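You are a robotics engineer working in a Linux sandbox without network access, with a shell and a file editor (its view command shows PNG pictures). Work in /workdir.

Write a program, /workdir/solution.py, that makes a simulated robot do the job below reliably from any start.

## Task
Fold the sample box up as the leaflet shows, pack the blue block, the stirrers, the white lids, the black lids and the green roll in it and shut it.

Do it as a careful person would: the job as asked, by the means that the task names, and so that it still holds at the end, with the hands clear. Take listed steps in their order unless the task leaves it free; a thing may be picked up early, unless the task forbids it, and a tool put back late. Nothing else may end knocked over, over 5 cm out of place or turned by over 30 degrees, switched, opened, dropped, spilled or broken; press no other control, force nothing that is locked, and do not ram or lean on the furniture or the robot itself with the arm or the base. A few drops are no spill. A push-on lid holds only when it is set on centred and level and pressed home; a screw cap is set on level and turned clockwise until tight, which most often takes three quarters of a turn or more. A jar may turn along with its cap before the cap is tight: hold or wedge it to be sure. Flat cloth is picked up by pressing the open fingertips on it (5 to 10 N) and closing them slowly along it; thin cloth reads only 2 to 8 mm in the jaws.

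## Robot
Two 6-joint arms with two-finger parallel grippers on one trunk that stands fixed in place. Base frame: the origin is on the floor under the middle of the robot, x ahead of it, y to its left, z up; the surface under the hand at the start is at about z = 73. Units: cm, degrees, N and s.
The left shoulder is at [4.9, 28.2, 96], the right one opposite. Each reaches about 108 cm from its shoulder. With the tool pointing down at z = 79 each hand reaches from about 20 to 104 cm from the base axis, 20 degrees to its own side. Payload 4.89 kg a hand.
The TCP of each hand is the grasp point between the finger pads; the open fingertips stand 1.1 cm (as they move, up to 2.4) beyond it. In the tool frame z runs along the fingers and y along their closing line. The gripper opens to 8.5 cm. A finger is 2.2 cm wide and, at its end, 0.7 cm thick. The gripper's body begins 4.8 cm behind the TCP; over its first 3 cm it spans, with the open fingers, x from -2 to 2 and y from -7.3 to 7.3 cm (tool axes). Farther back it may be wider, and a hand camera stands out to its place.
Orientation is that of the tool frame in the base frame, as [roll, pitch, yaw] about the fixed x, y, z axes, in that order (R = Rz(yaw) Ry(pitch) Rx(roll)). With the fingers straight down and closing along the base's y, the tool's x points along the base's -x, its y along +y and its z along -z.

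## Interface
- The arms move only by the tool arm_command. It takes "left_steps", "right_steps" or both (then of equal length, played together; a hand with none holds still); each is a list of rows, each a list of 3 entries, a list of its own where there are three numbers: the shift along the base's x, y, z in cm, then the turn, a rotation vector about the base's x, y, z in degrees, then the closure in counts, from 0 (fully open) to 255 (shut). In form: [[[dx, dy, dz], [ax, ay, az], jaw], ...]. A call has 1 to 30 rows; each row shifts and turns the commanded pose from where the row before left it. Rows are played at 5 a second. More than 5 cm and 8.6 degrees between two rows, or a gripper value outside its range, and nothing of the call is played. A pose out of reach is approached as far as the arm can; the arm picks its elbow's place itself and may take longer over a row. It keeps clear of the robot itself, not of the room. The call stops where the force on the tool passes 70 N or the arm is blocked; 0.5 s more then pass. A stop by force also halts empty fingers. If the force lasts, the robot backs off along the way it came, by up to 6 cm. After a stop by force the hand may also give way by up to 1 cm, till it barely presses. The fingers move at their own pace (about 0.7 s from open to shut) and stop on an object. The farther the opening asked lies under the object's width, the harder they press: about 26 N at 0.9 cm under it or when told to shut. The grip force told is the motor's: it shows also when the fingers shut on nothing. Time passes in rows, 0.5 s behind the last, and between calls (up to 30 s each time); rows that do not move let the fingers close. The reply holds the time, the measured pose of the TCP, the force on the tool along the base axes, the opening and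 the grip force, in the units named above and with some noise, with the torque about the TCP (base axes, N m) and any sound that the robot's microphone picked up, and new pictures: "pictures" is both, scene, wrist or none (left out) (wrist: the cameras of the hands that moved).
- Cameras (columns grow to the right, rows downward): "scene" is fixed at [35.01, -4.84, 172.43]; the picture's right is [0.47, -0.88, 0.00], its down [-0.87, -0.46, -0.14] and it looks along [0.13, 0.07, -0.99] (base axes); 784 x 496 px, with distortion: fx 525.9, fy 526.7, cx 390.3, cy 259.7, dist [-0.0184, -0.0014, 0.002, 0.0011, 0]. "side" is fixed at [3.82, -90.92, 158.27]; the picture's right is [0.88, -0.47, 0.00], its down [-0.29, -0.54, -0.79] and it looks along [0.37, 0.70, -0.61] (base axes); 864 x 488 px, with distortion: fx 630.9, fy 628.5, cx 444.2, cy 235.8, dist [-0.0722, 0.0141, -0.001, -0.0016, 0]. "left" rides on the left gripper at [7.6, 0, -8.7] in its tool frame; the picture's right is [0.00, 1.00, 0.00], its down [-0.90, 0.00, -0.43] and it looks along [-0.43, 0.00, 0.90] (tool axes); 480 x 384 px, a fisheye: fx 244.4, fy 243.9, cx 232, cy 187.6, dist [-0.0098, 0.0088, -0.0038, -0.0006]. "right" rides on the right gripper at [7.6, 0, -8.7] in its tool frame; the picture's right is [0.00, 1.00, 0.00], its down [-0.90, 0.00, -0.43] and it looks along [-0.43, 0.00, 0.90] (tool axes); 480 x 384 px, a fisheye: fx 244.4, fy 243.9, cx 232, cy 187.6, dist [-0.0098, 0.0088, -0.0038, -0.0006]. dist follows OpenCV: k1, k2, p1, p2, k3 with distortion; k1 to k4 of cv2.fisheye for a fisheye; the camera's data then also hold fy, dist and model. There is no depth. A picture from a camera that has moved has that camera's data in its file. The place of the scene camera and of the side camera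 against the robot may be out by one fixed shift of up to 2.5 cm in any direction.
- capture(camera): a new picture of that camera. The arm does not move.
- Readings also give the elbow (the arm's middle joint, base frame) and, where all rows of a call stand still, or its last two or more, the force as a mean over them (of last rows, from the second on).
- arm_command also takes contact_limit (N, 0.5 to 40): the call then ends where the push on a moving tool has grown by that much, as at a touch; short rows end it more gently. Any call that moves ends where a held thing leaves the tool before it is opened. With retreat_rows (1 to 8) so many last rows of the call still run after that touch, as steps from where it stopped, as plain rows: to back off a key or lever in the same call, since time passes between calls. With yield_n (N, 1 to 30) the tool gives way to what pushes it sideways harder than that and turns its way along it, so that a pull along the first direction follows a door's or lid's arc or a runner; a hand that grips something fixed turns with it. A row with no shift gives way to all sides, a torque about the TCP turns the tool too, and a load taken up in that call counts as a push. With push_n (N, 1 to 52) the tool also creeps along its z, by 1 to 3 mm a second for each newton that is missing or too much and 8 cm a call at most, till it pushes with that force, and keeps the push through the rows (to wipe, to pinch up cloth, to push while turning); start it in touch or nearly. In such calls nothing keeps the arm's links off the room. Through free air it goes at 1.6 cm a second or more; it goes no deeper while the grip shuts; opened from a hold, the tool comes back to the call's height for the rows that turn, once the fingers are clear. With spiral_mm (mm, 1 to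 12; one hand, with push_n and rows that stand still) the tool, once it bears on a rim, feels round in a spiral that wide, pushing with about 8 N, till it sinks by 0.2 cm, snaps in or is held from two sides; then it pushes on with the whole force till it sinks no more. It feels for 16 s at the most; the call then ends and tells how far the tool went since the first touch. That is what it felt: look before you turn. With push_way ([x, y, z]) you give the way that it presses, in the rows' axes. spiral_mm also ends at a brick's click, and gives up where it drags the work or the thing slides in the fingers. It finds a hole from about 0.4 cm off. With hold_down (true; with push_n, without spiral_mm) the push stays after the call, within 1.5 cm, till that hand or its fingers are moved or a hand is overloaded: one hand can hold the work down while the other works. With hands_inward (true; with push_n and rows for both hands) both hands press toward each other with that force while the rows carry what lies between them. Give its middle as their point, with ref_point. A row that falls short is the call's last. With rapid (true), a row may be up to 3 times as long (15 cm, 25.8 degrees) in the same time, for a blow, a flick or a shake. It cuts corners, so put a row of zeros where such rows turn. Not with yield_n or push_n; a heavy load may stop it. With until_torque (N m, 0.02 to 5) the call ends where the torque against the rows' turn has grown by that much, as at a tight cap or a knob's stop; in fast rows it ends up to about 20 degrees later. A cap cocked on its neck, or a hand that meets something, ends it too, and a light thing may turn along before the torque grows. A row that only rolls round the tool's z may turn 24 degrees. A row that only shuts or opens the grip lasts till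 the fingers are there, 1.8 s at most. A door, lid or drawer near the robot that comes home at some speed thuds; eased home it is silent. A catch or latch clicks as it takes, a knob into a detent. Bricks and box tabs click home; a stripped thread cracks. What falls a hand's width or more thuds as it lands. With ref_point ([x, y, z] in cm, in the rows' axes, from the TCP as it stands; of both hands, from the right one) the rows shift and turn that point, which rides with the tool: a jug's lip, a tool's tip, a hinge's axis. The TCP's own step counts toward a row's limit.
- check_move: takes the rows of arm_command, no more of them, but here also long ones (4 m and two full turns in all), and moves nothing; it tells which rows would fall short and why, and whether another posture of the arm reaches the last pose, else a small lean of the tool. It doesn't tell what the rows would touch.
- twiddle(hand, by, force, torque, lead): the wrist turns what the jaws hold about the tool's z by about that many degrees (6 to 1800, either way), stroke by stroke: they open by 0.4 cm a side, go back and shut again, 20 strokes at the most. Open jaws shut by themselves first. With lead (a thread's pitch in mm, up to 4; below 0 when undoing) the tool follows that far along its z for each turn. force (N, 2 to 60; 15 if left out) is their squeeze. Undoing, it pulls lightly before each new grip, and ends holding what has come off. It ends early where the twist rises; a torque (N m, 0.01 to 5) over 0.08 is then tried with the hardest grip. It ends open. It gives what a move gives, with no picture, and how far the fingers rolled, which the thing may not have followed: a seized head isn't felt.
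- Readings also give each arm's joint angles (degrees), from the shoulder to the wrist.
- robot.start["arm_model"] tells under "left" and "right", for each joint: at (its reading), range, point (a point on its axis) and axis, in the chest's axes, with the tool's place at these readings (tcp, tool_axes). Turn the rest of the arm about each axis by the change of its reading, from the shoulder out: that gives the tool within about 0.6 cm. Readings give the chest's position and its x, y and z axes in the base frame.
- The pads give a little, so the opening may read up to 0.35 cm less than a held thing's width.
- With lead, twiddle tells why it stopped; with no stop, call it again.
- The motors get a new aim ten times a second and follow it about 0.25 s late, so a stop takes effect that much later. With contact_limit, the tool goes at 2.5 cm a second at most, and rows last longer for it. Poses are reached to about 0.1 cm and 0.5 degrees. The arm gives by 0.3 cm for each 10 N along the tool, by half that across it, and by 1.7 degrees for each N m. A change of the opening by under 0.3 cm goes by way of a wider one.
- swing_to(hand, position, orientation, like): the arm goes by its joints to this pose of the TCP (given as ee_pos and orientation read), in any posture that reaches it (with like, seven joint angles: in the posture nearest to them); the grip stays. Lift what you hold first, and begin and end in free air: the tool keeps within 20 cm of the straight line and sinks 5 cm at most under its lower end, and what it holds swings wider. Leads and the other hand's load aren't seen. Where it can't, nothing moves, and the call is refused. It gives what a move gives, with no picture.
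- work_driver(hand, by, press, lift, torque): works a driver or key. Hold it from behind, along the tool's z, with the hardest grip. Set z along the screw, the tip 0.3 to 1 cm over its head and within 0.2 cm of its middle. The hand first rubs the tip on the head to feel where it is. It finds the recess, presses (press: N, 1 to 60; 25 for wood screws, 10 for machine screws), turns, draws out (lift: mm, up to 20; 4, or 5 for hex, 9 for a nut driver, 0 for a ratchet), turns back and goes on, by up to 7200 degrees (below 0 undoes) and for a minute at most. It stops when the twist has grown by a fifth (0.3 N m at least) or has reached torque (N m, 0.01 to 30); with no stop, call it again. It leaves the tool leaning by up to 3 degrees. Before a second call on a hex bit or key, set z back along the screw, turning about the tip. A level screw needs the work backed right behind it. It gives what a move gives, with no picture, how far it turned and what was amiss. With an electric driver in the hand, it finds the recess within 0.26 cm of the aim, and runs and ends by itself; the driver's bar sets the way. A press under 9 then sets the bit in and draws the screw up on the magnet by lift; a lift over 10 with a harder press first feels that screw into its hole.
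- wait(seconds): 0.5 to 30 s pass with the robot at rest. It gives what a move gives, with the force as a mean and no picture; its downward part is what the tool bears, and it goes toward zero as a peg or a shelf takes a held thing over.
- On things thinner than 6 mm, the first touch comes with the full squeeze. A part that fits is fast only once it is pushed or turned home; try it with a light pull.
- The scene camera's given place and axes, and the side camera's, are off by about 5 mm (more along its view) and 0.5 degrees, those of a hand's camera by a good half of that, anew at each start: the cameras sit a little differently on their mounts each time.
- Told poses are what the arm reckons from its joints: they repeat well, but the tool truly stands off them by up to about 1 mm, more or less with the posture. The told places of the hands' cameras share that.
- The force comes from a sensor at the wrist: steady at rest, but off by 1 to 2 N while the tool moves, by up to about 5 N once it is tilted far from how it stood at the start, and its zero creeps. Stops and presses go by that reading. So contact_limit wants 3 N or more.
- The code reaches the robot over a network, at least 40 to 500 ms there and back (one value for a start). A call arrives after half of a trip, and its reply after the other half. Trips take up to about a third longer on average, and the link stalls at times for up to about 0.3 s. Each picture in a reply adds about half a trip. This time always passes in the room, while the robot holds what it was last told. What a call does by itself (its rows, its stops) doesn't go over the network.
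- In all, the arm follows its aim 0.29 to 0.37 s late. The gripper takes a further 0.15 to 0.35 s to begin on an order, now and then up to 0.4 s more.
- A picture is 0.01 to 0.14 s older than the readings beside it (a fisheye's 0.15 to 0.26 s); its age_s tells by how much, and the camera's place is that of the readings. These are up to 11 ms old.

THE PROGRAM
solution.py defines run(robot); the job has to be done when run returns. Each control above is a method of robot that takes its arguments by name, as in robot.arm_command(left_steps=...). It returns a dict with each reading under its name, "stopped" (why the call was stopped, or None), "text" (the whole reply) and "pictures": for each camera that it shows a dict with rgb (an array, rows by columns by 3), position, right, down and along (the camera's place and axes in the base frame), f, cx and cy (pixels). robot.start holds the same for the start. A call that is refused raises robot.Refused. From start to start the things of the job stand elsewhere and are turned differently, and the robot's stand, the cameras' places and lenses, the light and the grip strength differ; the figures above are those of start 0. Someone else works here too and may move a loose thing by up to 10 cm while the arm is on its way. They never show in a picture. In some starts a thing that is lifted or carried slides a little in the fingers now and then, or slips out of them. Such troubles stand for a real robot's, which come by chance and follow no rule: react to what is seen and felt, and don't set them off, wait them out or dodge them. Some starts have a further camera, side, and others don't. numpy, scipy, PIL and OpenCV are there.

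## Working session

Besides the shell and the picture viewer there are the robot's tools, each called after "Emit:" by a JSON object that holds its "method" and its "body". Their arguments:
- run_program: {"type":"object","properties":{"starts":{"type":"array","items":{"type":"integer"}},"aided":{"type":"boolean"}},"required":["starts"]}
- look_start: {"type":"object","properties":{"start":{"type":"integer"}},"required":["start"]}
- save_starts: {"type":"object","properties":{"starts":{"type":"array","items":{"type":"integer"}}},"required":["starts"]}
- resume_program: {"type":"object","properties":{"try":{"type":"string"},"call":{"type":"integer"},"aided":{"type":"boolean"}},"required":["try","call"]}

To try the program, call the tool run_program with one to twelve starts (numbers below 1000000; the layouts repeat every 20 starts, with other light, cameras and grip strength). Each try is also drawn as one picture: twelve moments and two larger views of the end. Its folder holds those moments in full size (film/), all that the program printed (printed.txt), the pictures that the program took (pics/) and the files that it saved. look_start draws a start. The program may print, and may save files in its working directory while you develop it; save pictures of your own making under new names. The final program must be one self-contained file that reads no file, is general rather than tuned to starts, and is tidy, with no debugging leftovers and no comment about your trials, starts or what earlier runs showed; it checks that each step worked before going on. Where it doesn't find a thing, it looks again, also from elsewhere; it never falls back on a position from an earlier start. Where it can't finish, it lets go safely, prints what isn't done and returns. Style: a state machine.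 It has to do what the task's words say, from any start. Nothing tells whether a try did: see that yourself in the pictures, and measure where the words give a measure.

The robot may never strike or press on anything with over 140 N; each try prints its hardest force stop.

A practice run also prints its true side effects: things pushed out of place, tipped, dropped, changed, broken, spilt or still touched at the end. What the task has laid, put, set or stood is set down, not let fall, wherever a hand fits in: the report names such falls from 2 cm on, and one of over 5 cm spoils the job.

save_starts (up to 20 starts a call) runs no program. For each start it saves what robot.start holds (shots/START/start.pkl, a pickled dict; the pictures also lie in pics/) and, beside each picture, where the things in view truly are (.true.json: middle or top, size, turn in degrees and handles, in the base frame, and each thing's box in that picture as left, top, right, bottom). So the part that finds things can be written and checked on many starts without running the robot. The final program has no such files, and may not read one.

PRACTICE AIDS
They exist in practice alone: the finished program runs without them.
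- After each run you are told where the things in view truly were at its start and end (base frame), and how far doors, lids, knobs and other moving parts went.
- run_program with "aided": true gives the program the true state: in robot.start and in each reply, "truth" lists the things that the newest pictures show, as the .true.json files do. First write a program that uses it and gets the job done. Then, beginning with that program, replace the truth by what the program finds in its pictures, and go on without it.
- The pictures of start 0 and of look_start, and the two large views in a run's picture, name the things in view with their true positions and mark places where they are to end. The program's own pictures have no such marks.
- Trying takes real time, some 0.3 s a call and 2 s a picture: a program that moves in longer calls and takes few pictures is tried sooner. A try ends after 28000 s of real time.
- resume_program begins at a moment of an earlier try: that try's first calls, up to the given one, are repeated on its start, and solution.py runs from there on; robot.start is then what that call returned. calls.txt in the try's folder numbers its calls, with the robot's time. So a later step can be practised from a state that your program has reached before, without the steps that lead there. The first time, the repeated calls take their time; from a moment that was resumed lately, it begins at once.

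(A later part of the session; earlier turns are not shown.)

Emit:
{"method": "run_program", "body": {"starts": [4,13,7,10,1,17], "aided": true}}

```text
start 4: the program ran to its end; ended at 714 s after 336 calls; force stops 0; side effects: none; picture: runs/028_start4/film.png
truly, at the start (base frame, cm): sample box middle [42.5, 1.1, 73.1], turned -89.0 degrees; blue block middle [62.1, 22.0, 73.8], turned 149.0 degrees; sample box inside top [42.7, 1.1, 73.3], turned -89.0 degrees; stirrers middle [27.8, -20.6, 73.8], turned 146.0 degrees; white lids middle [26.8, 22.0, 73.8], turned -41.0 degrees; black lids middle [47.7, -26.2, 73.8], turned 142.0 degrees; green roll middle [42.0, 21.1, 73.8], turned -106.0 degrees; sample box right lid wing middle [62.5, -9.6, 73.1], turned to 0.0 degrees (shut 90.0, open 0.0); sample box right back ear middle [52.6, -10.7, 73.1], turned to 0.0 degrees (shut 90.0, open 0.0); leaflet middle [68.6, -51.5, 86.3], turned -90.0 degrees; folded blue t-shirt middle [43.1, 45.8, 75.9], turned -89.0 degrees; leaflet middle [83.7, -2.2, 86.3], turned -90.0 degrees; folded red t-shirt middle [43.8, 46.1, 73.9], turned -91.0 degrees; sample box right side middle [42.7, -10.9, 73.1], turned to 0.0 degrees (shut 90.0, open 0.0); brass thumb nut middle [42.7, -45.7, 79.9], turned -90.0 degrees; sample box lid middle [62.0, 1.4, 73.1], turned to 0.0 degrees (shut 90.0, open 0.0)
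truly, at the end (base frame, cm): sample box middle [40.2, 1.4, 73.1], turned -92.0 degrees; blue block middle [38.1, 0.9, 74.1], turned -165.0 degrees; sample box inside top [40.3, 1.4, 73.3], turned -92.0 degrees; stirrers middle [38.8, 6.5, 74.1], turned -147.0 degrees; white lids middle [39.2, -4.4, 74.1], turned -96.0 degrees; black lids middle [44.0, 4.7, 74.1], turned 126.0 degrees; green roll middle [44.2, -2.1, 74.1], turned -87.0 degrees; sample box left lid wing middle [59.7, 10.0, 77.0], turned to 90.3 degrees (shut 90.0, open 0.0); sample box right lid wing middle [59.3, -8.3, 77.0], turned to 92.0 degrees (shut 90.0, open 0.0); sample box left back ear middle [47.7, 8.2, 75.5], turned to 90.0 degrees (shut 90.0, open 0.0); sample box left side middle [40.4, 11.0, 75.5], turned to 89.5 degrees (shut 90.0, open 0.0); sample box right back ear middle [47.3, -5.8, 75.5], turned to 89.9 degrees (shut 90.0, open 0.0); sample box right side middle [39.9, -8.3, 75.5], turned to 90.3 degrees (shut 90.0, open 0.0); sample box left front ear middle [33.0, 8.3, 75.5], turned to 89.6 degrees (shut 90.0, open 0.0); sample box lid middle [59.5, 0.9, 75.2], turned to -0.5 degrees (shut 90.0, open 0.0); sample box lid flap middle [66.7, 0.7, 78.3], turned to 74.4 degrees (shut 90.0, open 0.0)
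truly, parts that move: sample box right lid wing turns from 90 (shut) to 0 (open) degrees: 0 at the start, 0 to 172 on the way, 92 at the end; sample box right back ear turns from 90 (shut) to 0 (open) degrees: 0 at the start, -57.2 to 168.4 on the way, 89.9 at the end; sample box right side turns from 90 (shut) to 0 (open) degrees: 0 at the start, 0 to 155.5 on the way, 90.3 at the end; sample box lid turns from 90 (shut) to 0 (open) degrees: 0 at the start, -2.6 to 0.2 on the way, -0.5 at the end; sample box left back ear turns from 90 (shut) to 0 (open) degrees: 0 at the start, -55.1 to 168.7 on the way, 90 at the end; sample box left side turns from 90 (shut) to 0 (open) degrees: 0 at the start, 0 to 154.8 on the way, 89.5 at the end; sample box left lid wing turns from 90 (shut) to 0 (open) degrees: 0 at the start, 0 to 170.8 on the way, 90.3 at the end; sample box back wall turns from 90 (shut) to 0 (open) degrees: -0 at the start, -0.1 to 81.4 on the way, 10.2 at the end
CHECK_FOLD: the back wall rests at 10 degrees
CHECK_FOLD: the back wall rests at 9 degrees
CHECK_FOLD: the back wall rests at 9 degrees
CHECK_FOLD: the back wall rests at 10 degrees
Not done: lift the lid
Not done: shut the lid

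start 13: the program ran to its end; ended at 827 s after 363 calls; force stops 0; side effects: none; picture: runs/028_start13/film.png
truly, at the start (base frame, cm): sample box middle [54.0, 5.8, 73.1], turned -124.0 degrees; blue block middle [76.3, 25.9, 73.8], turned -97.0 degrees; sample box inside top [54.1, 5.7, 73.3], turned -124.0 degrees; stirrers middle [47.1, -12.8, 73.8], turned -175.0 degrees; white lids middle [45.7, 25.8, 73.8], turned -112.0 degrees; black lids middle [45.0, -28.0, 73.8], turned 34.0 degrees; green roll middle [66.6, 24.4, 73.8], turned 65.0 degrees; folded blue t-shirt middle [63.1, 50.8, 75.9], turned -89.0 degrees; sample box right back ear middle [55.5, -9.8, 73.1], turned to 0.0 degrees (shut 90.0, open 0.0); folded red t-shirt middle [63.8, 51.1, 73.9], turned -91.0 degrees; sample box right side middle [47.2, -4.2, 73.1], turned to 0.0 degrees (shut 90.0, open 0.0); sample box right lid wing middle [64.2, -14.5, 73.1], turned to 0.0 degrees (shut 90.0, open 0.0); sample box back wall middle [62.3, 0.1, 73.1], turned to -0.0 degrees (shut 90.0, open 0.0); sample box lid middle [70.1, -5.2, 73.1], turned to 0.0 degrees (shut 90.0, open 0.0); rusty wheel middle [54.7, -29.5, 74.1], turned -90.0 degrees; sample box right front ear middle [38.8, 1.6, 73.1], turned to -0.0 degrees (shut 90.0, open 0.0)
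truly, at the end (base frame, cm): sample box middle [55.0, 6.3, 73.1], turned -120.0 degrees; blue block middle [53.1, 6.7, 74.1], turned 167.0 degrees; sample box inside top [55.1, 6.2, 73.3], turned -120.0 degrees; stirrers middle [55.8, 11.3, 74.1], turned -175.0 degrees; white lids middle [51.6, 1.9, 74.1], turned 148.0 degrees; black lids middle [59.9, 7.4, 74.1], turned -7.0 degrees; green roll middle [57.0, 1.2, 74.1], turned 41.0 degrees; sample box wall top middle [48.6, 10.0, 77.9], turned to 82.9 degrees (shut 90.0, open 0.0); sample box left front ear middle [52.0, 15.8, 75.5], turned to 89.6 degrees (shut 90.0, open 0.0); sample box inner wall middle [49.0, 9.8, 75.6], turned to 96.1 degrees (shut 90.0, open 0.0); sample box front wall middle [48.3, 10.2, 75.5], turned to 89.4 degrees (shut 90.0, open 0.0); sample box left side middle [59.9, 14.6, 75.5], turned to 90.0 degrees (shut 90.0, open 0.0); rusty wheel middle [54.7, -29.5, 74.1], turned -90.0 degrees; sample box right front ear middle [45.2, 4.2, 75.6], turned to 89.6 degrees (shut 90.0, open 0.0); sample box right lid wing middle [67.0, -11.4, 77.1], turned to 90.3 degrees (shut 90.0, open 0.0); sample box right side middle [50.1, -2.1, 75.5], turned to 88.8 degrees (shut 90.0, open 0.0)
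truly, parts that move: sample box right back ear turns from 90 (shut) to 0 (open) degrees: 0 at the start, -60.4 to 166.8 on the way, 89.7 at the end; sample box right side turns from 90 (shut) to 0 (open) degrees: 0 at the start, 0 to 156.4 on the way, 88.8 at the end; sample box right lid wing turns from 90 (shut) to 0 (open) degrees: 0 at the start, 0 to 172 on the way, 90.3 at the end; sample box back wall turns from 90 (shut) to 0 (open) degrees: -0 at the start, -0 to 81.5 on the way, 10.6 at the end; sample box lid turns from 90 (shut) to 0 (open) degrees: 0 at the start, -2.2 to 0 on the way, -0.4 at the end; sample box right front ear turns from 90 (shut) to 0 (open) degrees: -0 at the start, -60.4 to 156 on the way, 89.6 at the end; sample box left front ear turns from 90 (shut) to 0 (open) degrees: -0 at the start, -42.4 to 156.4 on the way, 89.6 at the end; sample box front wall turns from 90 (shut) to 0 (open) degrees: -0 at the start, -0 to 92.8 on the way, 89.4 at the end
CHECK_FOLD: the back wall rests at 0 degrees
CHECK_FOLD: the back wall rests at 11 degrees
CHECK_FOLD: the back wall rests at 11 degrees
CHECK_FOLD: the back wall rests at 11 degrees
CHECK_FOLD: the back wall rests at 11 degrees
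Not done: lift the lid
Not done: shut the lid

start 7: the program ran to its end; ended at 335 s after 146 calls; force stops 0; side effects: none; picture: runs/028_start7/film.png
truly, at the start (base frame, cm): sample box middle [66.3, -0.8, 73.1], turned 89.0 degrees; blue block middle [68.5, 20.9, 73.8], turned -132.0 degrees; sample box inside top [66.1, -0.8, 73.3], turned 89.0 degrees; stirrers middle [51.4, -21.8, 73.8], turned -169.0 degrees; white lids middle [43.9, 20.6, 73.8], turned 157.0 degrees; black lids middle [63.4, -23.8, 73.8], turned 20.0 degrees; green roll middle [52.2, 19.7, 73.8], turned 37.0 degrees; brass thumb nut middle [57.7, -45.7, 79.9], turned -90.0 degrees; folded blue t-shirt middle [58.1, 45.8, 75.9], turned -89.0 degrees; folded red t-shirt middle [58.8, 46.1, 73.9], turned -91.0 degrees; rusty wheel middle [49.7, -34.5, 74.1], turned -90.0 degrees; sample box left side middle [66.1, -12.8, 73.1], turned to 0.0 degrees (shut 90.0, open 0.0); yellow bridge middle [57.7, -51.5, 78.6], turned -90.0 degrees; sample box left back ear middle [56.2, -12.6, 73.1], turned to 0.0 degrees (shut 90.0, open 0.0); sample box left front ear middle [76.4, -12.9, 73.1], turned to -0.0 degrees (shut 90.0, open 0.0); new wheel middle [57.7, -51.5, 76.9], turned -90.0 degrees
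truly, at the end (base frame, cm): sample box middle [65.6, 0.0, 73.1], turned 92.0 degrees; blue block middle [68.4, 22.0, 73.8], turned -133.0 degrees; sample box inside top [65.5, 0.0, 73.3], turned 92.0 degrees; stirrers middle [51.4, -21.8, 73.8], turned -169.0 degrees; white lids middle [43.9, 20.6, 73.8], turned 157.0 degrees; black lids middle [63.4, -23.8, 73.8], turned 20.0 degrees; green roll middle [52.2, 19.7, 73.8], turned 37.0 degrees; sample box left back ear middle [56.3, -11.6, 75.2], turned to -30.5 degrees (shut 90.0, open 0.0); sample box right back ear middle [55.7, 11.1, 75.2], turned to -30.1 degrees (shut 90.0, open 0.0); sample box left lid wing middle [46.1, -11.5, 73.2], turned to 0.0 degrees (shut 90.0, open 0.0); sample box right lid wing middle [45.5, 10.5, 73.2], turned to -0.0 degrees (shut 90.0, open 0.0); sample box right side middle [65.3, 10.1, 75.5], turned to 80.3 degrees (shut 90.0, open 0.0); rusty wheel middle [49.7, -34.5, 74.1], turned -90.0 degrees; sample box left side middle [65.9, -10.0, 75.5], turned to 80.6 degrees (shut 90.0, open 0.0); brass thumb nut middle [57.7, -45.7, 79.9], turned -90.0 degrees; sample box lid middle [46.1, -0.5, 73.2], turned to -0.1 degrees (shut 90.0, open 0.0)
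truly, parts that move: sample box left side turns from 90 (shut) to 0 (open) degrees: 0 at the start, 0 to 152.2 on the way, 80.6 at the end; sample box left back ear turns from 90 (shut) to 0 (open) degrees: 0 at the start, -45.5 to 0.1 on the way, -30.5 at the end; sample box left front ear turns from 90 (shut) to 0 (open) degrees: -0 at the start, -45.5 to 155.5 on the way, 82.9 at the end; sample box left lid wing turns from 90 (shut) to 0 (open) degrees: 0 at the start, 0 to 0 on the way, 0 at the end; sample box right lid wing turns from 90 (shut) to 0 (open) degrees: 0 at the start, 0 to 0 on the way, -0 at the end; sample box right back ear turns from 90 (shut) to 0 (open) degrees: 0 at the start, -42.4 to 0 on the way, -30.1 at the end; sample box right side turns from 90 (shut) to 0 (open) degrees: 0 at the start, 0 to 151.3 on the way, 80.3 at the end; sample box lid turns from 90 (shut) to 0 (open) degrees: 0 at the start, -0.1 to 0 on the way, -0.1 at the end
CHECK_FOLD: the front wall rests at 47 degrees
CHECK_FOLD: the front wall rests at 47 degrees
CHECK_FOLD: the front wall rests at 36 degrees
CHECK_FOLD: the front wall rests at 47 degrees
Not done: roll the front wall over
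Not done: fold the right back ear in
Not done: fold the left back ear in
Not done: lift the back wall
Not done: raise the back wall
Not done: fold the right wing up
Not done: fold the left wing up
Not done: fold the lid's flap up
Not done: pack the blue block
Not done: pack the stirrers
Not done: pack the white lids
Not done: pack the black lids
Not done: pack the green roll
Not done: lift the lid
Not done: shut the lid

start 10: the program ran to its end; ended at 675 s after 323 calls; force stops 0; side effects: none; picture: runs/028_start10/film.png
truly, at the start (base frame, cm): sample box middle [39.3, 6.0, 73.1], turned -89.0 degrees; blue block middle [64.2, 25.5, 73.8], turned -12.0 degrees; sample box inside top [39.4, 6.0, 73.3], turned -89.0 degrees; stirrers middle [30.4, -18.4, 73.8], turned 114.0 degrees; white lids middle [27.5, 26.4, 73.8], turned -149.0 degrees; black lids middle [43.6, -17.6, 73.8], turned 4.0 degrees; green roll middle [37.5, 26.8, 73.8], turned -75.0 degrees; sample box right back ear middle [49.4, -5.8, 73.1], turned to 0.0 degrees (shut 90.0, open 0.0); sample box right lid wing middle [59.2, -4.7, 73.1], turned to 0.0 degrees (shut 90.0, open 0.0); sample box right side middle [39.4, -6.0, 73.1], turned to 0.0 degrees (shut 90.0, open 0.0); sample box left lid wing middle [58.9, 17.3, 73.1], turned to 0.0 degrees (shut 90.0, open 0.0); sample box left back ear middle [49.0, 18.2, 73.1], turned to 0.0 degrees (shut 90.0, open 0.0); folded blue t-shirt middle [43.1, 50.8, 75.9], turned -89.0 degrees; sample box back wall middle [49.3, 6.2, 73.1], turned to -0.0 degrees (shut 90.0, open 0.0); sample box lid middle [58.8, 6.3, 73.1], turned to 0.0 degrees (shut 90.0, open 0.0); folded red t-shirt middle [43.8, 51.1, 73.9],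 turned -91.0 degrees
truly, at the end (base frame, cm): sample box middle [39.3, 7.1, 73.1], turned -92.0 degrees; blue block middle [37.2, 6.7, 74.1], turned 15.0 degrees; sample box inside top [39.5, 7.1, 73.3], turned -92.0 degrees; stirrers middle [38.1, 12.4, 74.1], turned -147.0 degrees; white lids middle [38.3, 1.6, 74.1], turned 141.0 degrees; black lids middle [43.4, 10.4, 74.1], turned -28.0 degrees; green roll middle [43.4, 3.9, 74.1], turned -70.0 degrees; sample box left lid wing middle [58.8, 15.7, 77.2], turned to 89.8 degrees (shut 90.0, open 0.0); sample box left back ear middle [46.8, 13.9, 75.5], turned to 91.3 degrees (shut 90.0, open 0.0); sample box left side middle [39.6, 16.8, 75.5], turned to 89.2 degrees (shut 90.0, open 0.0); sample box lid flap middle [65.7, 6.3, 78.7], turned to 74.8 degrees (shut 90.0, open 0.0); sample box right lid wing middle [58.3, -2.7, 77.2], turned to 90.6 degrees (shut 90.0, open 0.0); sample box lid middle [58.6, 6.5, 75.4], turned to 1.2 degrees (shut 90.0, open 0.0); brass thumb nut middle [42.7, -40.7, 79.9], turned -90.0 degrees; sample box back wall middle [49.3, 6.8, 73.6], turned to 10.1 degrees (shut 90.0, open 0.0); sample box wall top middle [31.9, 7.3, 77.9], turned to 89.8 degrees (shut 90.0, open 0.0)
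truly, parts that move: sample box right back ear turns from 90 (shut) to 0 (open) degrees: 0 at the start, -57.3 to 168.5 on the way, 87.5 at the end; sample box right lid wing turns from 90 (shut) to 0 (open) degrees: 0 at the start, 0 to 169.5 on the way, 90.6 at the end; sample box right side turns from 90 (shut) to 0 (open) degrees: 0 at the start, 0 to 155.5 on the way, 90.2 at the end; sample box left lid wing turns from 90 (shut) to 0 (open) degrees: 0 at the start, 0 to 168.4 on the way, 89.8 at the end; sample box left back ear turns from 90 (shut) to 0 (open) degrees: 0 at the start, -53.5 to 170.2 on the way, 91.3 at the end; sample box back wall turns from 90 (shut) to 0 (open) degrees: -0 at the start, -0.1 to 78.2 on the way, 10.1 at the end; sample box lid turns from 90 (shut) to 0 (open) degrees: 0 at the start, -2.3 to 1.7 on the way, 1.2 at the end; sample box left side turns from 90 (shut) to 0 (open) degrees: 0 at the start, 0 to 154.4 on the way, 89.2 at the end
CHECK_FOLD: the back wall rests at 10 degrees
CHECK_FOLD: the back wall rests at 10 degrees
CHECK_FOLD: the back wall rests at 11 degrees
CHECK_FOLD: the back wall rests at 11 degrees
Not done: lift the lid
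Not done: shut the lid

start 1: the program ran to its end; ended at 339 s after 141 calls; force stops 0; side effects: none; picture: runs/028_start1/film.png
truly, at the start (base frame, cm): sample box middle [39.4, 0.8, 73.1], turned -87.0 degrees; blue block middle [57.9, 25.8, 73.8], turned 37.0 degrees; sample box inside top [39.6, 0.8, 73.3], turned -87.0 degrees; stirrers middle [24.6, -20.5, 73.8], turned -88.0 degrees; white lids middle [36.1, 24.6, 73.8], turned -102.0 degrees; black lids middle [51.7, -21.9, 73.8], turned 9.0 degrees; green roll middle [44.0, 21.0, 73.8], turned -144.0 degrees; sample box right lid wing middle [59.8, -9.0, 73.1], turned to 0.0 degrees (shut 90.0, open 0.0); sample box right back ear middle [50.0, -10.6, 73.1], turned to 0.0 degrees (shut 90.0, open 0.0); folded blue t-shirt middle [43.1, 50.8, 75.9], turned -89.0 degrees; sample box left lid wing middle [58.6, 12.9, 73.1], turned to 0.0 degrees (shut 90.0, open 0.0); leaflet middle [68.6, -46.5, 86.3], turned -90.0 degrees; folded red t-shirt middle [43.8, 51.1, 73.9], turned -91.0 degrees; brass thumb nut middle [42.7, -40.7, 79.9], turned -90.0 degrees; sample box left back ear middle [48.7, 13.4, 73.1], turned to 0.0 degrees (shut 90.0, open 0.0); sample box lid middle [58.9, 1.9, 73.1], turned to 0.0 degrees (shut 90.0, open 0.0)
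truly, at the end (base frame, cm): sample box middle [44.9, -0.3, 73.2], turned -86.0 degrees; blue block middle [57.9, 25.8, 73.8], turned 37.0 degrees; sample box inside top [45.1, -0.2, 73.3], turned -86.0 degrees; stirrers middle [24.6, -20.5, 73.8], turned -88.0 degrees; white lids middle [36.1, 24.6, 73.8], turned -102.0 degrees; black lids middle [51.7, -21.9, 73.8], turned 9.0 degrees; green roll middle [44.0, 23.0, 73.8], turned -144.0 degrees; sample box left back ear middle [53.6, 11.8, 75.3], turned to -32.9 degrees (shut 90.0, open 0.0); sample box right side middle [45.6, -10.2, 75.5], turned to 81.2 degrees (shut 90.0, open 0.0); sample box right back ear middle [55.3, -10.9, 75.3], turned to -31.8 degrees (shut 90.0, open 0.0); sample box left side middle [44.2, 9.7, 75.5], turned to 81.2 degrees (shut 90.0, open 0.0); sample box right front ear middle [37.9, -7.9, 75.9], turned to 85.6 degrees (shut 90.0, open 0.0); brass thumb nut middle [42.7, -40.7, 79.9], turned -90.0 degrees; sample box inner wall middle [34.6, -1.0, 79.6], turned to -8.9 degrees (shut 90.0, open 0.0); sample box left front ear middle [36.8, 6.3, 75.9], turned to 83.3 degrees (shut 90.0, open 0.0); sample box left lid wing middle [63.9, 12.1, 73.2], turned to 0.1 degrees (shut 90.0, open 0.0)
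truly, parts that move: sample box right lid wing turns from 90 (shut) to 0 (open) degrees: 0 at the start, 0 to 0 on the way, 0 at the end; sample box right back ear turns from 90 (shut) to 0 (open) degrees: 0 at the start, -53.4 to 0 on the way, -31.8 at the end; sample box left lid wing turns from 90 (shut) to 0 (open) degrees: 0 at the start, 0 to 0.1 on the way, 0.1 at the end; sample box left back ear turns from 90 (shut) to 0 (open) degrees: 0 at the start, -59.6 to 0.1 on the way, -32.9 at the end; sample box lid turns from 90 (shut) to 0 (open) degrees: 0 at the start, 0 to 0 on the way, 0 at the end; sample box right side turns from 90 (shut) to 0 (open) degrees: 0 at the start, 0 to 154.3 on the way, 81.2 at the end; sample box left side turns from 90 (shut) to 0 (open) degrees: 0 at the start, 0 to 156.2 on the way, 81.2 at the end; sample box back wall turns from 90 (shut) to 0 (open) degrees: -0 at the start, -0.3 to 1.5 on the way, -0 at the end
CHECK_FOLD: the front wall rests at 35 degrees
CHECK_FOLD: the front wall rests at 35 degrees
CHECK_FOLD: the front wall rests at 39 degrees
CHECK_FOLD: the front wall rests at 42 degrees
Not done: roll the front wall over
Not done: fold the right back ear in
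Not done: fold the left back ear in
Not done: lift the back wall
Not done: raise the back wall
Not done: fold the right wing up
Not done: fold the left wing up
Not done: fold the lid's flap up
Not done: pack the blue block
Not done: pack the stirrers
Not done: pack the white lids
Not done: pack the black lids
Not done: pack the green roll
Not done: lift the lid
Not done: shut the lid

start 17: the program ran to its end; ended at 763 s after 369 calls; force stops 0; side effects: none; picture: runs/028_start17/film.png
truly, at the start (base frame, cm): sample box middle [40.2, 11.1, 73.1], turned -90.0 degrees; blue block middle [58.0, 29.9, 73.8], turned 24.0 degrees; sample box inside top [40.4, 11.1, 73.3], turned -90.0 degrees; stirrers middle [29.0, -11.6, 73.8], turned -119.0 degrees; white lids middle [30.7, 31.5, 73.8], turned 135.0 degrees; black lids middle [37.4, -11.3, 73.8], turned -86.0 degrees; green roll middle [40.8, 30.5, 73.8], turned 1.0 degrees; folded blue t-shirt middle [43.1, 55.8, 75.9], turned -89.0 degrees; folded red t-shirt middle [43.8, 56.1, 73.9], turned -91.0 degrees; sample box right lid wing middle [60.0, 0.1, 73.1], turned to 0.0 degrees (shut 90.0, open 0.0); sample box right back ear middle [50.2, -0.9, 73.1], turned to 0.0 degrees (shut 90.0, open 0.0); sample box lid middle [59.7, 11.1, 73.1], turned to 0.0 degrees (shut 90.0, open 0.0); sample box back wall middle [50.2, 11.1, 73.1], turned to -0.0 degrees (shut 90.0, open 0.0); sample box right side middle [40.2, -0.9, 73.1], turned to 0.0 degrees (shut 90.0, open 0.0); sample box lid flap middle [68.8, 11.1, 73.1], turned to 0.0 degrees (shut 90.0, open 0.0); leaflet middle [83.1, 9.5, 86.3], turned -89.0 degrees
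truly, at the end (base frame, cm): sample box middle [39.3, 11.7, 73.1], turned -91.0 degrees; blue block middle [37.1, 11.3, 74.1], turned 16.0 degrees; sample box inside top [39.5, 11.7, 73.3], turned -91.0 degrees; stirrers middle [37.9, 17.0, 74.1], turned -147.0 degrees; white lids middle [38.3, 6.1, 74.1], turned 65.0 degrees; black lids middle [43.2, 15.3, 74.1], turned -132.0 degrees; green roll middle [43.3, 8.3, 74.1], turned 7.0 degrees; sample box left lid wing middle [58.9, 20.4, 77.1], turned to 89.9 degrees (shut 90.0, open 0.0); sample box left back ear middle [46.7, 18.6, 75.5], turned to 91.2 degrees (shut 90.0, open 0.0); brass thumb nut middle [42.7, -35.7, 79.9], turned -90.0 degrees; sample box left side middle [39.5, 21.4, 75.5], turned to 89.5 degrees (shut 90.0, open 0.0); sample box lid flap middle [65.9, 11.1, 78.4], turned to 73.4 degrees (shut 90.0, open 0.0); sample box lid middle [58.6, 11.2, 75.3], turned to -0.4 degrees (shut 90.0, open 0.0); sample box back wall middle [49.3, 11.5, 73.6], turned to 10.5 degrees (shut 90.0, open 0.0); sample box right back ear middle [46.5, 4.6, 75.5], turned to 88.7 degrees (shut 90.0, open 0.0); sample box wall top middle [32.0, 11.9, 77.8], turned to 92.8 degrees (shut 90.0, open 0.0)
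truly, parts that move: sample box right lid wing turns from 90 (shut) to 0 (open) degrees: 0 at the start, 0 to 170.3 on the way, 91.2 at the end; sample box right back ear turns from 90 (shut) to 0 (open) degrees: 0 at the start, -54.5 to 167.5 on the way, 88.7 at the end; sample box lid turns from 90 (shut) to 0 (open) degrees: 0 at the start, -2.3 to 0.2 on the way, -0.4 at the end; sample box back wall turns from 90 (shut) to 0 (open) degrees: -0 at the start, -0 to 82.1 on the way, 10.5 at the end; sample box right side turns from 90 (shut) to 0 (open) degrees: 0 at the start, 0 to 154.7 on the way, 90.5 at the end; sample box lid flap turns from 90 (shut) to 0 (open) degrees: 0 at the start, 0 to 138.5 on the way, 73.4 at the end; sample box left back ear turns from 90 (shut) to 0 (open) degrees: 0 at the start, -52.8 to 170.4 on the way, 91.2 at the end; sample box left lid wing turns from 90 (shut) to 0 (open) degrees: 0 at the start, 0 to 171.4 on the way, 89.9 at the end
CHECK_FOLD: the back wall rests at 9 degrees
CHECK_FOLD: the back wall rests at 8 degrees
CHECK_FOLD: the back wall rests at 8 degrees
CHECK_FOLD: the back wall rests at 9 degrees
Not done: lift the lid
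Not done: shut the lid
```

```bash
cd /workdir; grep -n "^==" runs/028_start7/log.txt | sed -n 12,20p; ./S 028_start7 68 100 'crease\|check' | cut -c1-190; echo; ./S 027_start7 70 80 'crease\|check' | cut -c1-190
```

```text
116:== CHECK_FOLD lift the front wall (after call 74, cpu 6)
124:== FOLD roll the front wall over (after call 77, cpu 6)
138:== CHECK_FOLD roll the front wall over (after call 89, cpu 6)
153:== FOLD roll the front wall over (after call 92, cpu 8)
170:== CHECK_FOLD roll the front wall over (after call 107, cpu 8)
185:== FOLD roll the front wall over (after call 110, cpu 10)
200:== CHECK_FOLD roll the front wall over (after call 123, cpu 10)
218:== FOLD roll the front wall over (after call 126, cpu 12)
233:== CHECK_FOLD roll the front wall over (after call 139, cpu 12)
  [68] t=139.5 | l 49N | R -13.18,11.44,9.02 F0,0,0 w1.52 
  [69] t=140.6 | l 48N | R -13.14,11.41,2.51 F-0,-0,0 w1.52 
  [70] t=142.7 cl | l 48N | R -13.15,11.43,-0.02 F0,-1,3 w1.48 
  [71] t=144.4 | l 49N | R -13.34,10.67,0.02 F-3,19,2 w1.48 
  [72] t=145.5 | l 48N | R -13.38,10.56,0.01 F-4,22,4 w1.48 
  [73] t=146.6 | l 48N | R -13.39,10.52,-0.00 F-3,23,4 w1.48 
  [74] t=150.7 | l 49N | R -10.18,16.71,4.63 F0,-0,0 w1.52 
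== CHECK_FOLD lift the front wall (after call 74, cpu 6)
  [75] t=154.7 | L 5.35,-7.21,15.25 F1,0,-0 | R 4.92,7.37,15.95 F-0,-0,-0 
  [76] SEE left box[66.7, -0.5, 73.1] yaw-179.0 RS=80 LS=80 RFE=84 LFE=83 RBE=-30 LBE=-30
  [77] SEE right box[66.7, -0.5, 73.1] yaw-179.0 RS=80 LS=80 RFE=84 LFE=83 RBE=-30 LBE=-30
    fit T [  66.65   -0.67 -179.52] share 0.76 err [-0.05 -0.17 -0.52] RS=79 LS=84 FW=28
    fit T [  66.64   -0.7  -179.62] share 0.64 err [-0.06 -0.2  -0.62] RS=79 LS=83
    fit T [  66.74   -0.55 -179.04] share 0.80 err [ 0.04 -0.05 -0.04] RS=81 LS=84 FW=27
== FOLD roll the front wall over (after call 77, cpu 6)
  [78] t=159.2 | L -15.04,-2.02,15.94 F1,0,-1 | R 3.52,1.58,5.55 F0,-0,-0 
  [79] t=161.9 cl | R 3.49,1.61,0.76 F1,-0,0 
  [80] t=163.4 press | R 3.47,1.57,0.53 F7,5,29 
  [81] SEE left box[66.7, -0.5, 73.1] yaw-179.0 RS=80 LS=80 RFE=84 LFE=83 RBE=-30 LBE=-30 FW=28
    fit T [  66.7    -0.53 -179.1 ] share 0.81 err [-0.   -0.03 -0.1 ] RS=78 LS=80 FW=26
  [82] t=170.3 | L -8.83,-1.93,7.42 F-1,0,4 w8.60 | r 31N 
  [83] t=174.7 | L -6.13,-1.93,1.09 F-2,1,8 w4.24 | r 31N 
  [84] t=177.4 | L -7.00,-1.91,1.80 F8,-2,12 w1.88 | r 30N 
  [85] t=178.7 | L -7.02,-1.90,1.80 F9,-1,22 w1.88 | r 30N 
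  [86] t=183.8 | L -6.97,-1.97,6.96 F0,-0,0 w0.00 | r 30N 
  [87] t=186.1 | L -6.95,-1.90,5.01 F3,-3,12 w0.00 | r 30N 
  [88] t=188.6 | L -6.96,-1.90,4.99 F3,-2,15 w0.00 | r 30N 
  [89] t=191.1 | L -6.97,-1.90,4.98 F4,-3,18 w0.00 | r 30N 
== CHECK_FOLD roll the front wall over (after call 89, cpu 6)
  [90] t=195.8 | L 4.91,-7.38,15.86 F1,0,-0 | R 5.11,7.61,15.50 F-0,-0,1 
  [91] SEE left box[66.8, -0.5, 73.1] yaw-179.0 RS=80 LS=81 RFE=84 LFE=83 RBE=-30 LBE=-30 WT=55 IW=41
  [92] SEE right box[66.8, -0.5, 73.1] yaw-179.0 RS=80 LS=81 RFE=84 LFE=83 RBE=-30 LBE=-30 WT=55 IW=41
    fit T [  66.82   -0.52 -179.13] share 0.60 err [ 0.02 -0.02 -0.13] 
    fit T [  66.8    -0.49 -179.06] share 0.65 err [ 0.    0.01 -0.06] RS=85 LS=84 FW=27
    fit T [  66.8    -0.52 -179.14] share 0.79 err [ 0.   -0.02 -0.14] RS=84 LS=85 FW=48 WT=44 IW=34
    fit T [  66.94   -0.52 -179.12] share 0.77 err [ 0.14 -0.02 -0.12] FW=41
    fit T [  66.83   -0.5  -179.09] share 0.64 err [ 0.03  0.   -0.09] RS=85 LS=84 FW=27
    fit T [  66.83   -0.53 -179.16] share 0.77 err [ 0.03 -0.03 -0.16] RS=84 LS=84 FW=48 WT=44 IW=34
    fit T [  66.84   -0.53 -179.16] share 0.79 err [ 0.04 -0.03 -0.16] RS=83 LS=85 FW=47 WT=44 IW=34
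== FOLD roll the front wall over (after call 92, cpu 8)
  [93] t=201.4 | L -15.01,-2.07,15.95 F1,-0,0 | R 3.47,1.53,5.51 F0,-0,0 
  [94] t=204.1 cl | R 3.44,1.51,0.80 F0,-0,0 
  [95] t=205.6 press | R 3.43,1.49,0.54 F7,5,29 
  [96] SEE left box[66.8, -0.5, 73.1] yaw-179.0 RS=80 LS=81 LFE=83 RBE=-30 LBE=-30 FW=48 WT=55 IW=41
    fit T [  66.78   -0.49 -178.99] share 0.63 err [-0.02  0.01  0.01] RS=80 LS=83 FW=49 WT=45 IW=35
  [97] t=212.6 | L -8.84,-2.00,7.21 F0,-1,-0 | r 29N 
  [98] t=215.9 | L -6.25,-1.98,2.71 F-1,0,-4 w4.32 | r 30N stopped in row 14 (left hand): the held thing left the tool
  [99] t=217.4 | L -6.57,-1.98,2.10 F-5,-2,20 w4.48 | r 29N 
  [100] t=220.2 | L -7.48,-1.95,1.98 F-2,-2,4 w4.28 | r 29N 

  [70] SEE right box[66.6, -0.6, 73.1] yaw-179.0 RS=80 LS=81 RFE=86 LFE=83 RBE=-31 LBE=-34
    fit T [ 66.6   -0.69 180.02] share 0.77 err [-0.   -0.09 -0.98] RS=80 LS=85 FW=26
    fit T [ 66.6   -0.75 179.88] share 0.60 err [ 0.   -0.15 -1.12] RS=83 LS=83
    fit T [ 66.65  -0.63 180.25] share 0.76 err [ 0.05 -0.03 -0.75] RS=83 LS=82 FW=25
== FOLD roll the front wall over (after call 70, cpu 7)
  [71] t=155.4 | L -14.69,-1.89,15.28 F1,-0,-0 | R 3.59,1.49,5.22 F0,-0,0 
  [72] t=158.0 cl | R 3.59,1.46,0.58 F1,0,3 
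  [73] t=159.5 press | R 3.57,1.45,0.51 F5,2,29 
  [74] SEE left box[66.7, -0.6, 73.1] yaw-179.0 RS=80 LS=81 LFE=83 RBE=-31 LBE=-34 FW=26
    fit T [ 66.62  -0.57 180.41] share 0.86 err [-0.08  0.03 -0.59] RS=79 LS=81 FW=26
  [75] t=166.6 | L -8.49,-1.88,6.67 F-3,1,2 | r 31N 
  [76] t=170.9 | L -5.91,-1.82,0.36 F-5,2,6 w4.08 | r 30N 
  [77] t=173.7 | L -7.35,-2.06,0.30 F-12,-1,-6 w0.92 | r 31N 
  [78] t=175.0 | L -7.34,-2.06,0.27 F-9,-2,2 w0.92 | r 30N 
  [79] t=180.3 | L -6.67,-1.95,6.32 F1,-0,-0 w0.00 | r 30N 
  [80] t=182.7 | L -6.59,-1.85,4.76 F7,-3,20 w0.00 | r 29N heard: click, click
== CHECK_FOLD roll the front wall over (after call 80, cpu 7)
```

```bash
cd /workdir && grep -n "^==" runs/028_start10/log.txt | grep -n "lift the lid" | head -3; n=$(grep "FOLD lift the lid" runs/028_start10/log.txt | head -1 | sed 's/.*call \([0-9]*\),.*/\1/'); ./S 028_start10 $n $((n+14)) 'crease\|check' | cut -c1-190
```

```text
39:408:== FOLD lift the lid (after call 268, cpu 16)
40:420:== CHECK_FOLD lift the lid (after call 278, cpu 16)
41:431:== FOLD lift the lid (after call 281, cpu 17)
  [268] SEE right box[39.2, 6.3, 73.1] yaw-1.0 RS=89 LS=89 LFE=90 RBE=85 LBE=91 FW=89 WT=90 IW=89 BW=3
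    spot blue block r1.8 seen [37.26  5.97 14.99] err [0.16 0.07] -0 at [-1.89 -0.59] 17
    spot stirrers r1.8 seen [38.15 11.48 39.76] err [ 0.15 -0.12] 7 at [-1.18  4.94] 42
    spot white lids r1.8 seen [38.41  0.78 -0.  ] err [ 0.11 -0.02] at [-0.57 -5.74] 2
    spot black lids r1.8 seen [43.07  9.59  0.  ] err [-0.23 -0.01] at [3.79 3.22] 2
    spot green roll r1.8 seen [43.34  3.16 -0.  ] err [0.04 0.16] at [ 4.27 -3.2 ] 2
== FOLD lift the lid (after call 268, cpu 16)
  [269] t=543.7 | L 22.54,9.09,15.53 F0,-0,0 | R -2.60,-9.56,6.54 F0,0,1 w3.47 
  [270] t=545.8 cl | R -2.61,-9.57,3.08 F0,0,1 w3.47 
  [271] t=548.1 | R -2.61,-9.57,2.98 F1,-0,1 w0.28 
  [272] SEE left box[39.3, 6.6, 73.1] yaw-2.0 RS=89 RFE=90 RBE=85 FW=89 WT=90 IW=89 BW=4 FLAP=75 LW=90
    fit T [39.23  6.65 -1.58] share 0.85 err [-0.07  0.05  0.42] BW=4 RW=92 LW=92 FLAP=71
  [273] t=550.4 | L 20.93,9.11,6.18 F-0,-0,1 w4.00 
  [274] t=552.9 cl | L 20.12,9.12,1.74 F0,-1,0 w4.00 
  [275] t=560.2 | L 18.13,9.09,7.08 F0,0,0 w2.99 
  [276] t=561.9 | L 16.45,9.14,12.84 F0,1,0 w2.99 
  [277] t=564.0 | L 16.38,9.18,15.88 F1,-0,0 w6.00 
  [278] t=566.8 | R -2.85,-9.69,16.05 F0,0,0 w2.99 
== CHECK_FOLD lift the lid (after call 278, cpu 16)
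  [279] t=570.5 | L 19.92,7.49,15.93 F0,-0,-0 | R 19.95,-7.42,16.01 F-0,0,0 
  [280] SEE left box[39.3, 6.6, 73.1] yaw-2.0 RS=90 LS=89 RBE=87 LBE=91 BW=10 FLAP=75 RW=91 LW=90
  [281] SEE right box[39.3, 6.6, 73.1] yaw-2.0 RS=90 LS=89 RBE=87 LBE=91 BW=10 FLAP=75 RW=91 LW=90
    fit T [39.24  6.7  -1.73] share 0.92 err [-0.06  0.1   0.27] BW=12 RW=92 LW=92 FLAP=72
    fit T [39.22  6.7  -1.78] share 0.89 err [-0.08  0.1   0.22] BW=10 RW=92 LW=92 FLAP=72
    fit T [39.25  6.72 -1.84] share 0.92 err [-0.05  0.12  0.16] BW=11 RW=92 LW=92 FLAP=72
    fit T [39.23  6.72 -1.85] share 0.89 err [-0.07  0.12  0.15] BW=10 RW=92 LW=92 FLAP=72
    fit T [39.24  6.72 -1.85] share 0.90 err [-0.06  0.12  0.15] BW=10 RW=92 LW=92 FLAP=72
== FOLD lift the lid (after call 281, cpu 17)
  [282] t=575.3 | L 20.15,9.09,17.50 F1,-0,0 | R -2.51,-9.57,6.50 F0,1,1 w3.52 
```

```bash
cd /workdir && for r in 028_start4 028_start13 028_start10 028_start17 028_start1 028_start7 027_start4 027_start13 027_start10; do n=$(grep "= FOLD roll the front" runs/$r/log.txt | head -1 | sed 's/.*call \([0-9]*\),.*/\1/'); echo "--- $r"; ./S $r $((n+4)) $((n+12)) 'crease\|check\|fit\|==' | sed 's/ t=[0-9.]*//; s/| [lr] [0-9]*N//' | grep -v "F.*| .*F" | cut -c1-130; done
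```

```text
--- 028_start4
  [79] SEE right box[42.7, 1.2, 73.1] yaw0.0 RS=81 LS=81 RFE=82 LFE=83 RBE=-32 LBE=-32 FW=24
  [80]  | R -8.67,-1.84,7.38 F-2,1,5 
  [81]  | R -5.87,-1.85,0.72 F2,0,2 w4.03 
  [82]  | R -7.04,-1.89,0.87 F7,1,-10 w0.91 
  [83]  | R -7.06,-1.88,0.71 F4,-0,-2 w0.91 
  [84]  | R -6.88,-1.81,7.01 F-1,0,0 w0.00 
  [85]  | R -6.82,-1.84,5.03 F-1,-3,12 w0.00 heard: click, click
  [87] SEE left box[42.9, 1.2, 73.1] yaw0.0 RBE=-32 LBE=-32 WT=82 IW=98
--- 028_start13
  [94] SEE left box[54.1, 5.9, 73.1] yaw-33.0 RS=81 LS=80 RFE=84 LFE=84 RBE=-34 LBE=-31 FW=27
  [95] | L -8.80,2.11,7.37 F-1,0,4  
  [96] | L -5.93,2.08,0.76 F3,1,3 w4.07  
  [97] | L -7.38,2.12,0.99 F1,1,-9 w0.93  
  [98] | L -7.38,2.12,0.71 F-4,1,-2 w0.93  
  [99] | L -7.02,2.07,7.02 F-0,0,-0 w0.00  
  [100] | L -6.91,2.10,5.05 F-2,-0,13 w0.00  heard: click, click
  [102] SEE left box[54.3, 5.9, 73.1] yaw-34.0 RBE=-34 LBE=-30 WT=81 IW=98
--- 028_start10
  [64] SEE right box[39.5, 6.2, 73.1] yaw0.0 RS=81 LS=81 RFE=83 LFE=84 RBE=-32 LBE=-32 FW=25
  [65]  | R -8.79,-1.96,7.37 F-2,0,5 
  [66]  | R -5.88,-1.96,0.86 F2,-0,5 w4.12 
  [67]  | R -7.18,-2.04,0.85 F4,-1,-9 w0.92 
  [68]  | R -7.21,-2.02,0.65 F1,-0,-0 w0.92 
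  [69]  | R -6.98,-2.00,7.05 F0,-0,0 w0.00 
  [70]  | R -6.92,-2.05,4.94 F-0,-3,12 w0.00 heard: click, click
  [72] SEE left box[39.6, 6.2, 73.1] yaw0.0 RBE=-32 LBE=-32 WT=81 IW=98
--- 028_start17
  [79] SEE right box[40.3, 11.3, 73.1] yaw-1.0 RS=81 LS=81 RFE=83 LFE=83 RBE=-32 LBE=-32 FW=24
  [80]  | R -8.91,-2.02,7.42 F-1,0,4 
  [81]  | R -5.92,-2.08,0.71 F3,0,2 w4.07 
  [82]  | R -7.12,-2.10,0.84 F10,3,-10 w0.93 
  [83]  | R -7.12,-2.10,0.72 F8,-1,-3 w0.93 
  [84]  | R -7.04,-2.08,7.03 F-0,-0,-0 w0.00 
  [85]  | R -7.02,-2.10,5.02 F-0,-3,12 w0.00 heard: click, click
  [87] SEE left box[40.5, 11.3, 73.1] yaw-1.0 RBE=-32 LBE=-32 WT=81 IW=98
--- 028_start1
  [79] SEE right box[40.3, 11.3, 73.1] yaw-1.0 RS=81 LS=81 RFE=83 LFE=83 RBE=-32 LBE=-32 FW=24
  [80]  | R -8.91,-2.02,7.42 F-1,0,4 
  [81]  | R -5.92,-2.08,0.71 F3,0,2 w4.07 
  [82]  | R -7.12,-2.10,0.84 F10,3,-10 w0.93 
  [83]  | R -7.12,-2.10,0.72 F8,-1,-3 w0.93 
  [84]  | R -7.04,-2.08,7.03 F-0,-0,-0 w0.00 
  [85]  | R -7.02,-2.10,5.02 F-0,-3,12 w0.00 heard: click, click
  [87] SEE left box[40.5, 11.3, 73.1] yaw-1.0 RBE=-32 LBE=-32 WT=81 IW=98
--- 028_start7
  [81] SEE left box[66.7, -0.5, 73.1] yaw-179.0 RS=80 LS=80 RFE=84 LFE=83 RBE=-30 LBE=-30 FW=28
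  [82] | L -8.83,-1.93,7.42 F-1,0,4 w8.60  
  [83] | L -6.13,-1.93,1.09 F-2,1,8 w4.24  
  [84] | L -7.00,-1.91,1.80 F8,-2,12 w1.88  
  [85] | L -7.02,-1.90,1.80 F9,-1,22 w1.88  
  [86] | L -6.97,-1.97,6.96 F0,-0,0 w0.00  
  [87] | L -6.95,-1.90,5.01 F3,-3,12 w0.00  
  [88] | L -6.96,-1.90,4.99 F3,-2,15 w0.00  
  [89] | L -6.97,-1.90,4.98 F4,-3,18 w0.00  
--- 027_start4
  [73] SEE right box[42.7, 1.3, 73.1] yaw0.0 RS=81 LS=81 RFE=82 LFE=82 RBE=-33 LBE=-35 FW=22
  [74]  | R -8.96,-2.01,7.28 F-2,3,5 
  [75]  | R -6.10,-2.02,0.53 F2,1,2 w4.03 
  [76]  | R -7.17,-2.05,0.73 F11,2,-10 w0.91 
  [77]  | R -7.20,-2.03,0.55 F9,-1,-3 w0.91 
  [78]  | R -7.10,-2.10,6.89 F-2,1,-1 w0.00 
  [79]  | R -7.04,-2.11,5.04 F-1,-3,17 w0.00 heard: click, click
  [81] SEE left box[42.7, 1.2, 73.1] yaw0.0 RBE=-33 LBE=-34 WT=81 IW=98
--- 027_start13
  [88] SEE left box[54.2, 5.8, 73.1] yaw-33.0 RS=81 LS=81 RFE=84 LFE=84 RBE=-34 LBE=-34 FW=26
  [89] | L -8.89,1.96,7.20 F-2,1,3  
  [90] | L -5.97,1.97,0.63 F3,-0,2 w4.03  
  [91] | L -7.41,1.99,0.80 F1,2,-8 w0.93  
  [92] | L -7.42,1.99,0.53 F-3,1,-1 w0.93  
  [93] | L -7.01,1.94,6.86 F0,0,-0 w0.00  
  [94] | L -6.92,1.96,4.98 F-1,0,15 w0.00  heard: click, click
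  [96] SEE left box[54.2, 5.8, 73.1] yaw-33.0 RBE=-33 LBE=-34 WT=82 IW=97
--- 027_start10
  [72] SEE right box[39.5, 6.2, 73.1] yaw0.0 RS=81 LS=81 RFE=84 LFE=83 RBE=-32 LBE=-34 FW=24
  [73]  | R -8.85,-1.96,7.33 F-1,0,5
  [74]  | R -5.98,-1.91,0.89 F1,0,6 w4.16
  [75]  | R -6.19,-1.93,0.79 F-8,-2,3 w3.20 stopped in row 2 (right hand): the held thing left the tool
  [76]  | R -7.21,-1.99,0.91 F-5,1,0 w0.92
  [77]  | R -7.20,-2.00,0.91 F-7,-2,9 w0.92
  [78]  | R -6.70,-1.99,6.92 F-0,0,0 w0.00
  [79]  | R -6.69,-1.95,4.94 F-1,-3,15 w0.00 heard: click, click
```

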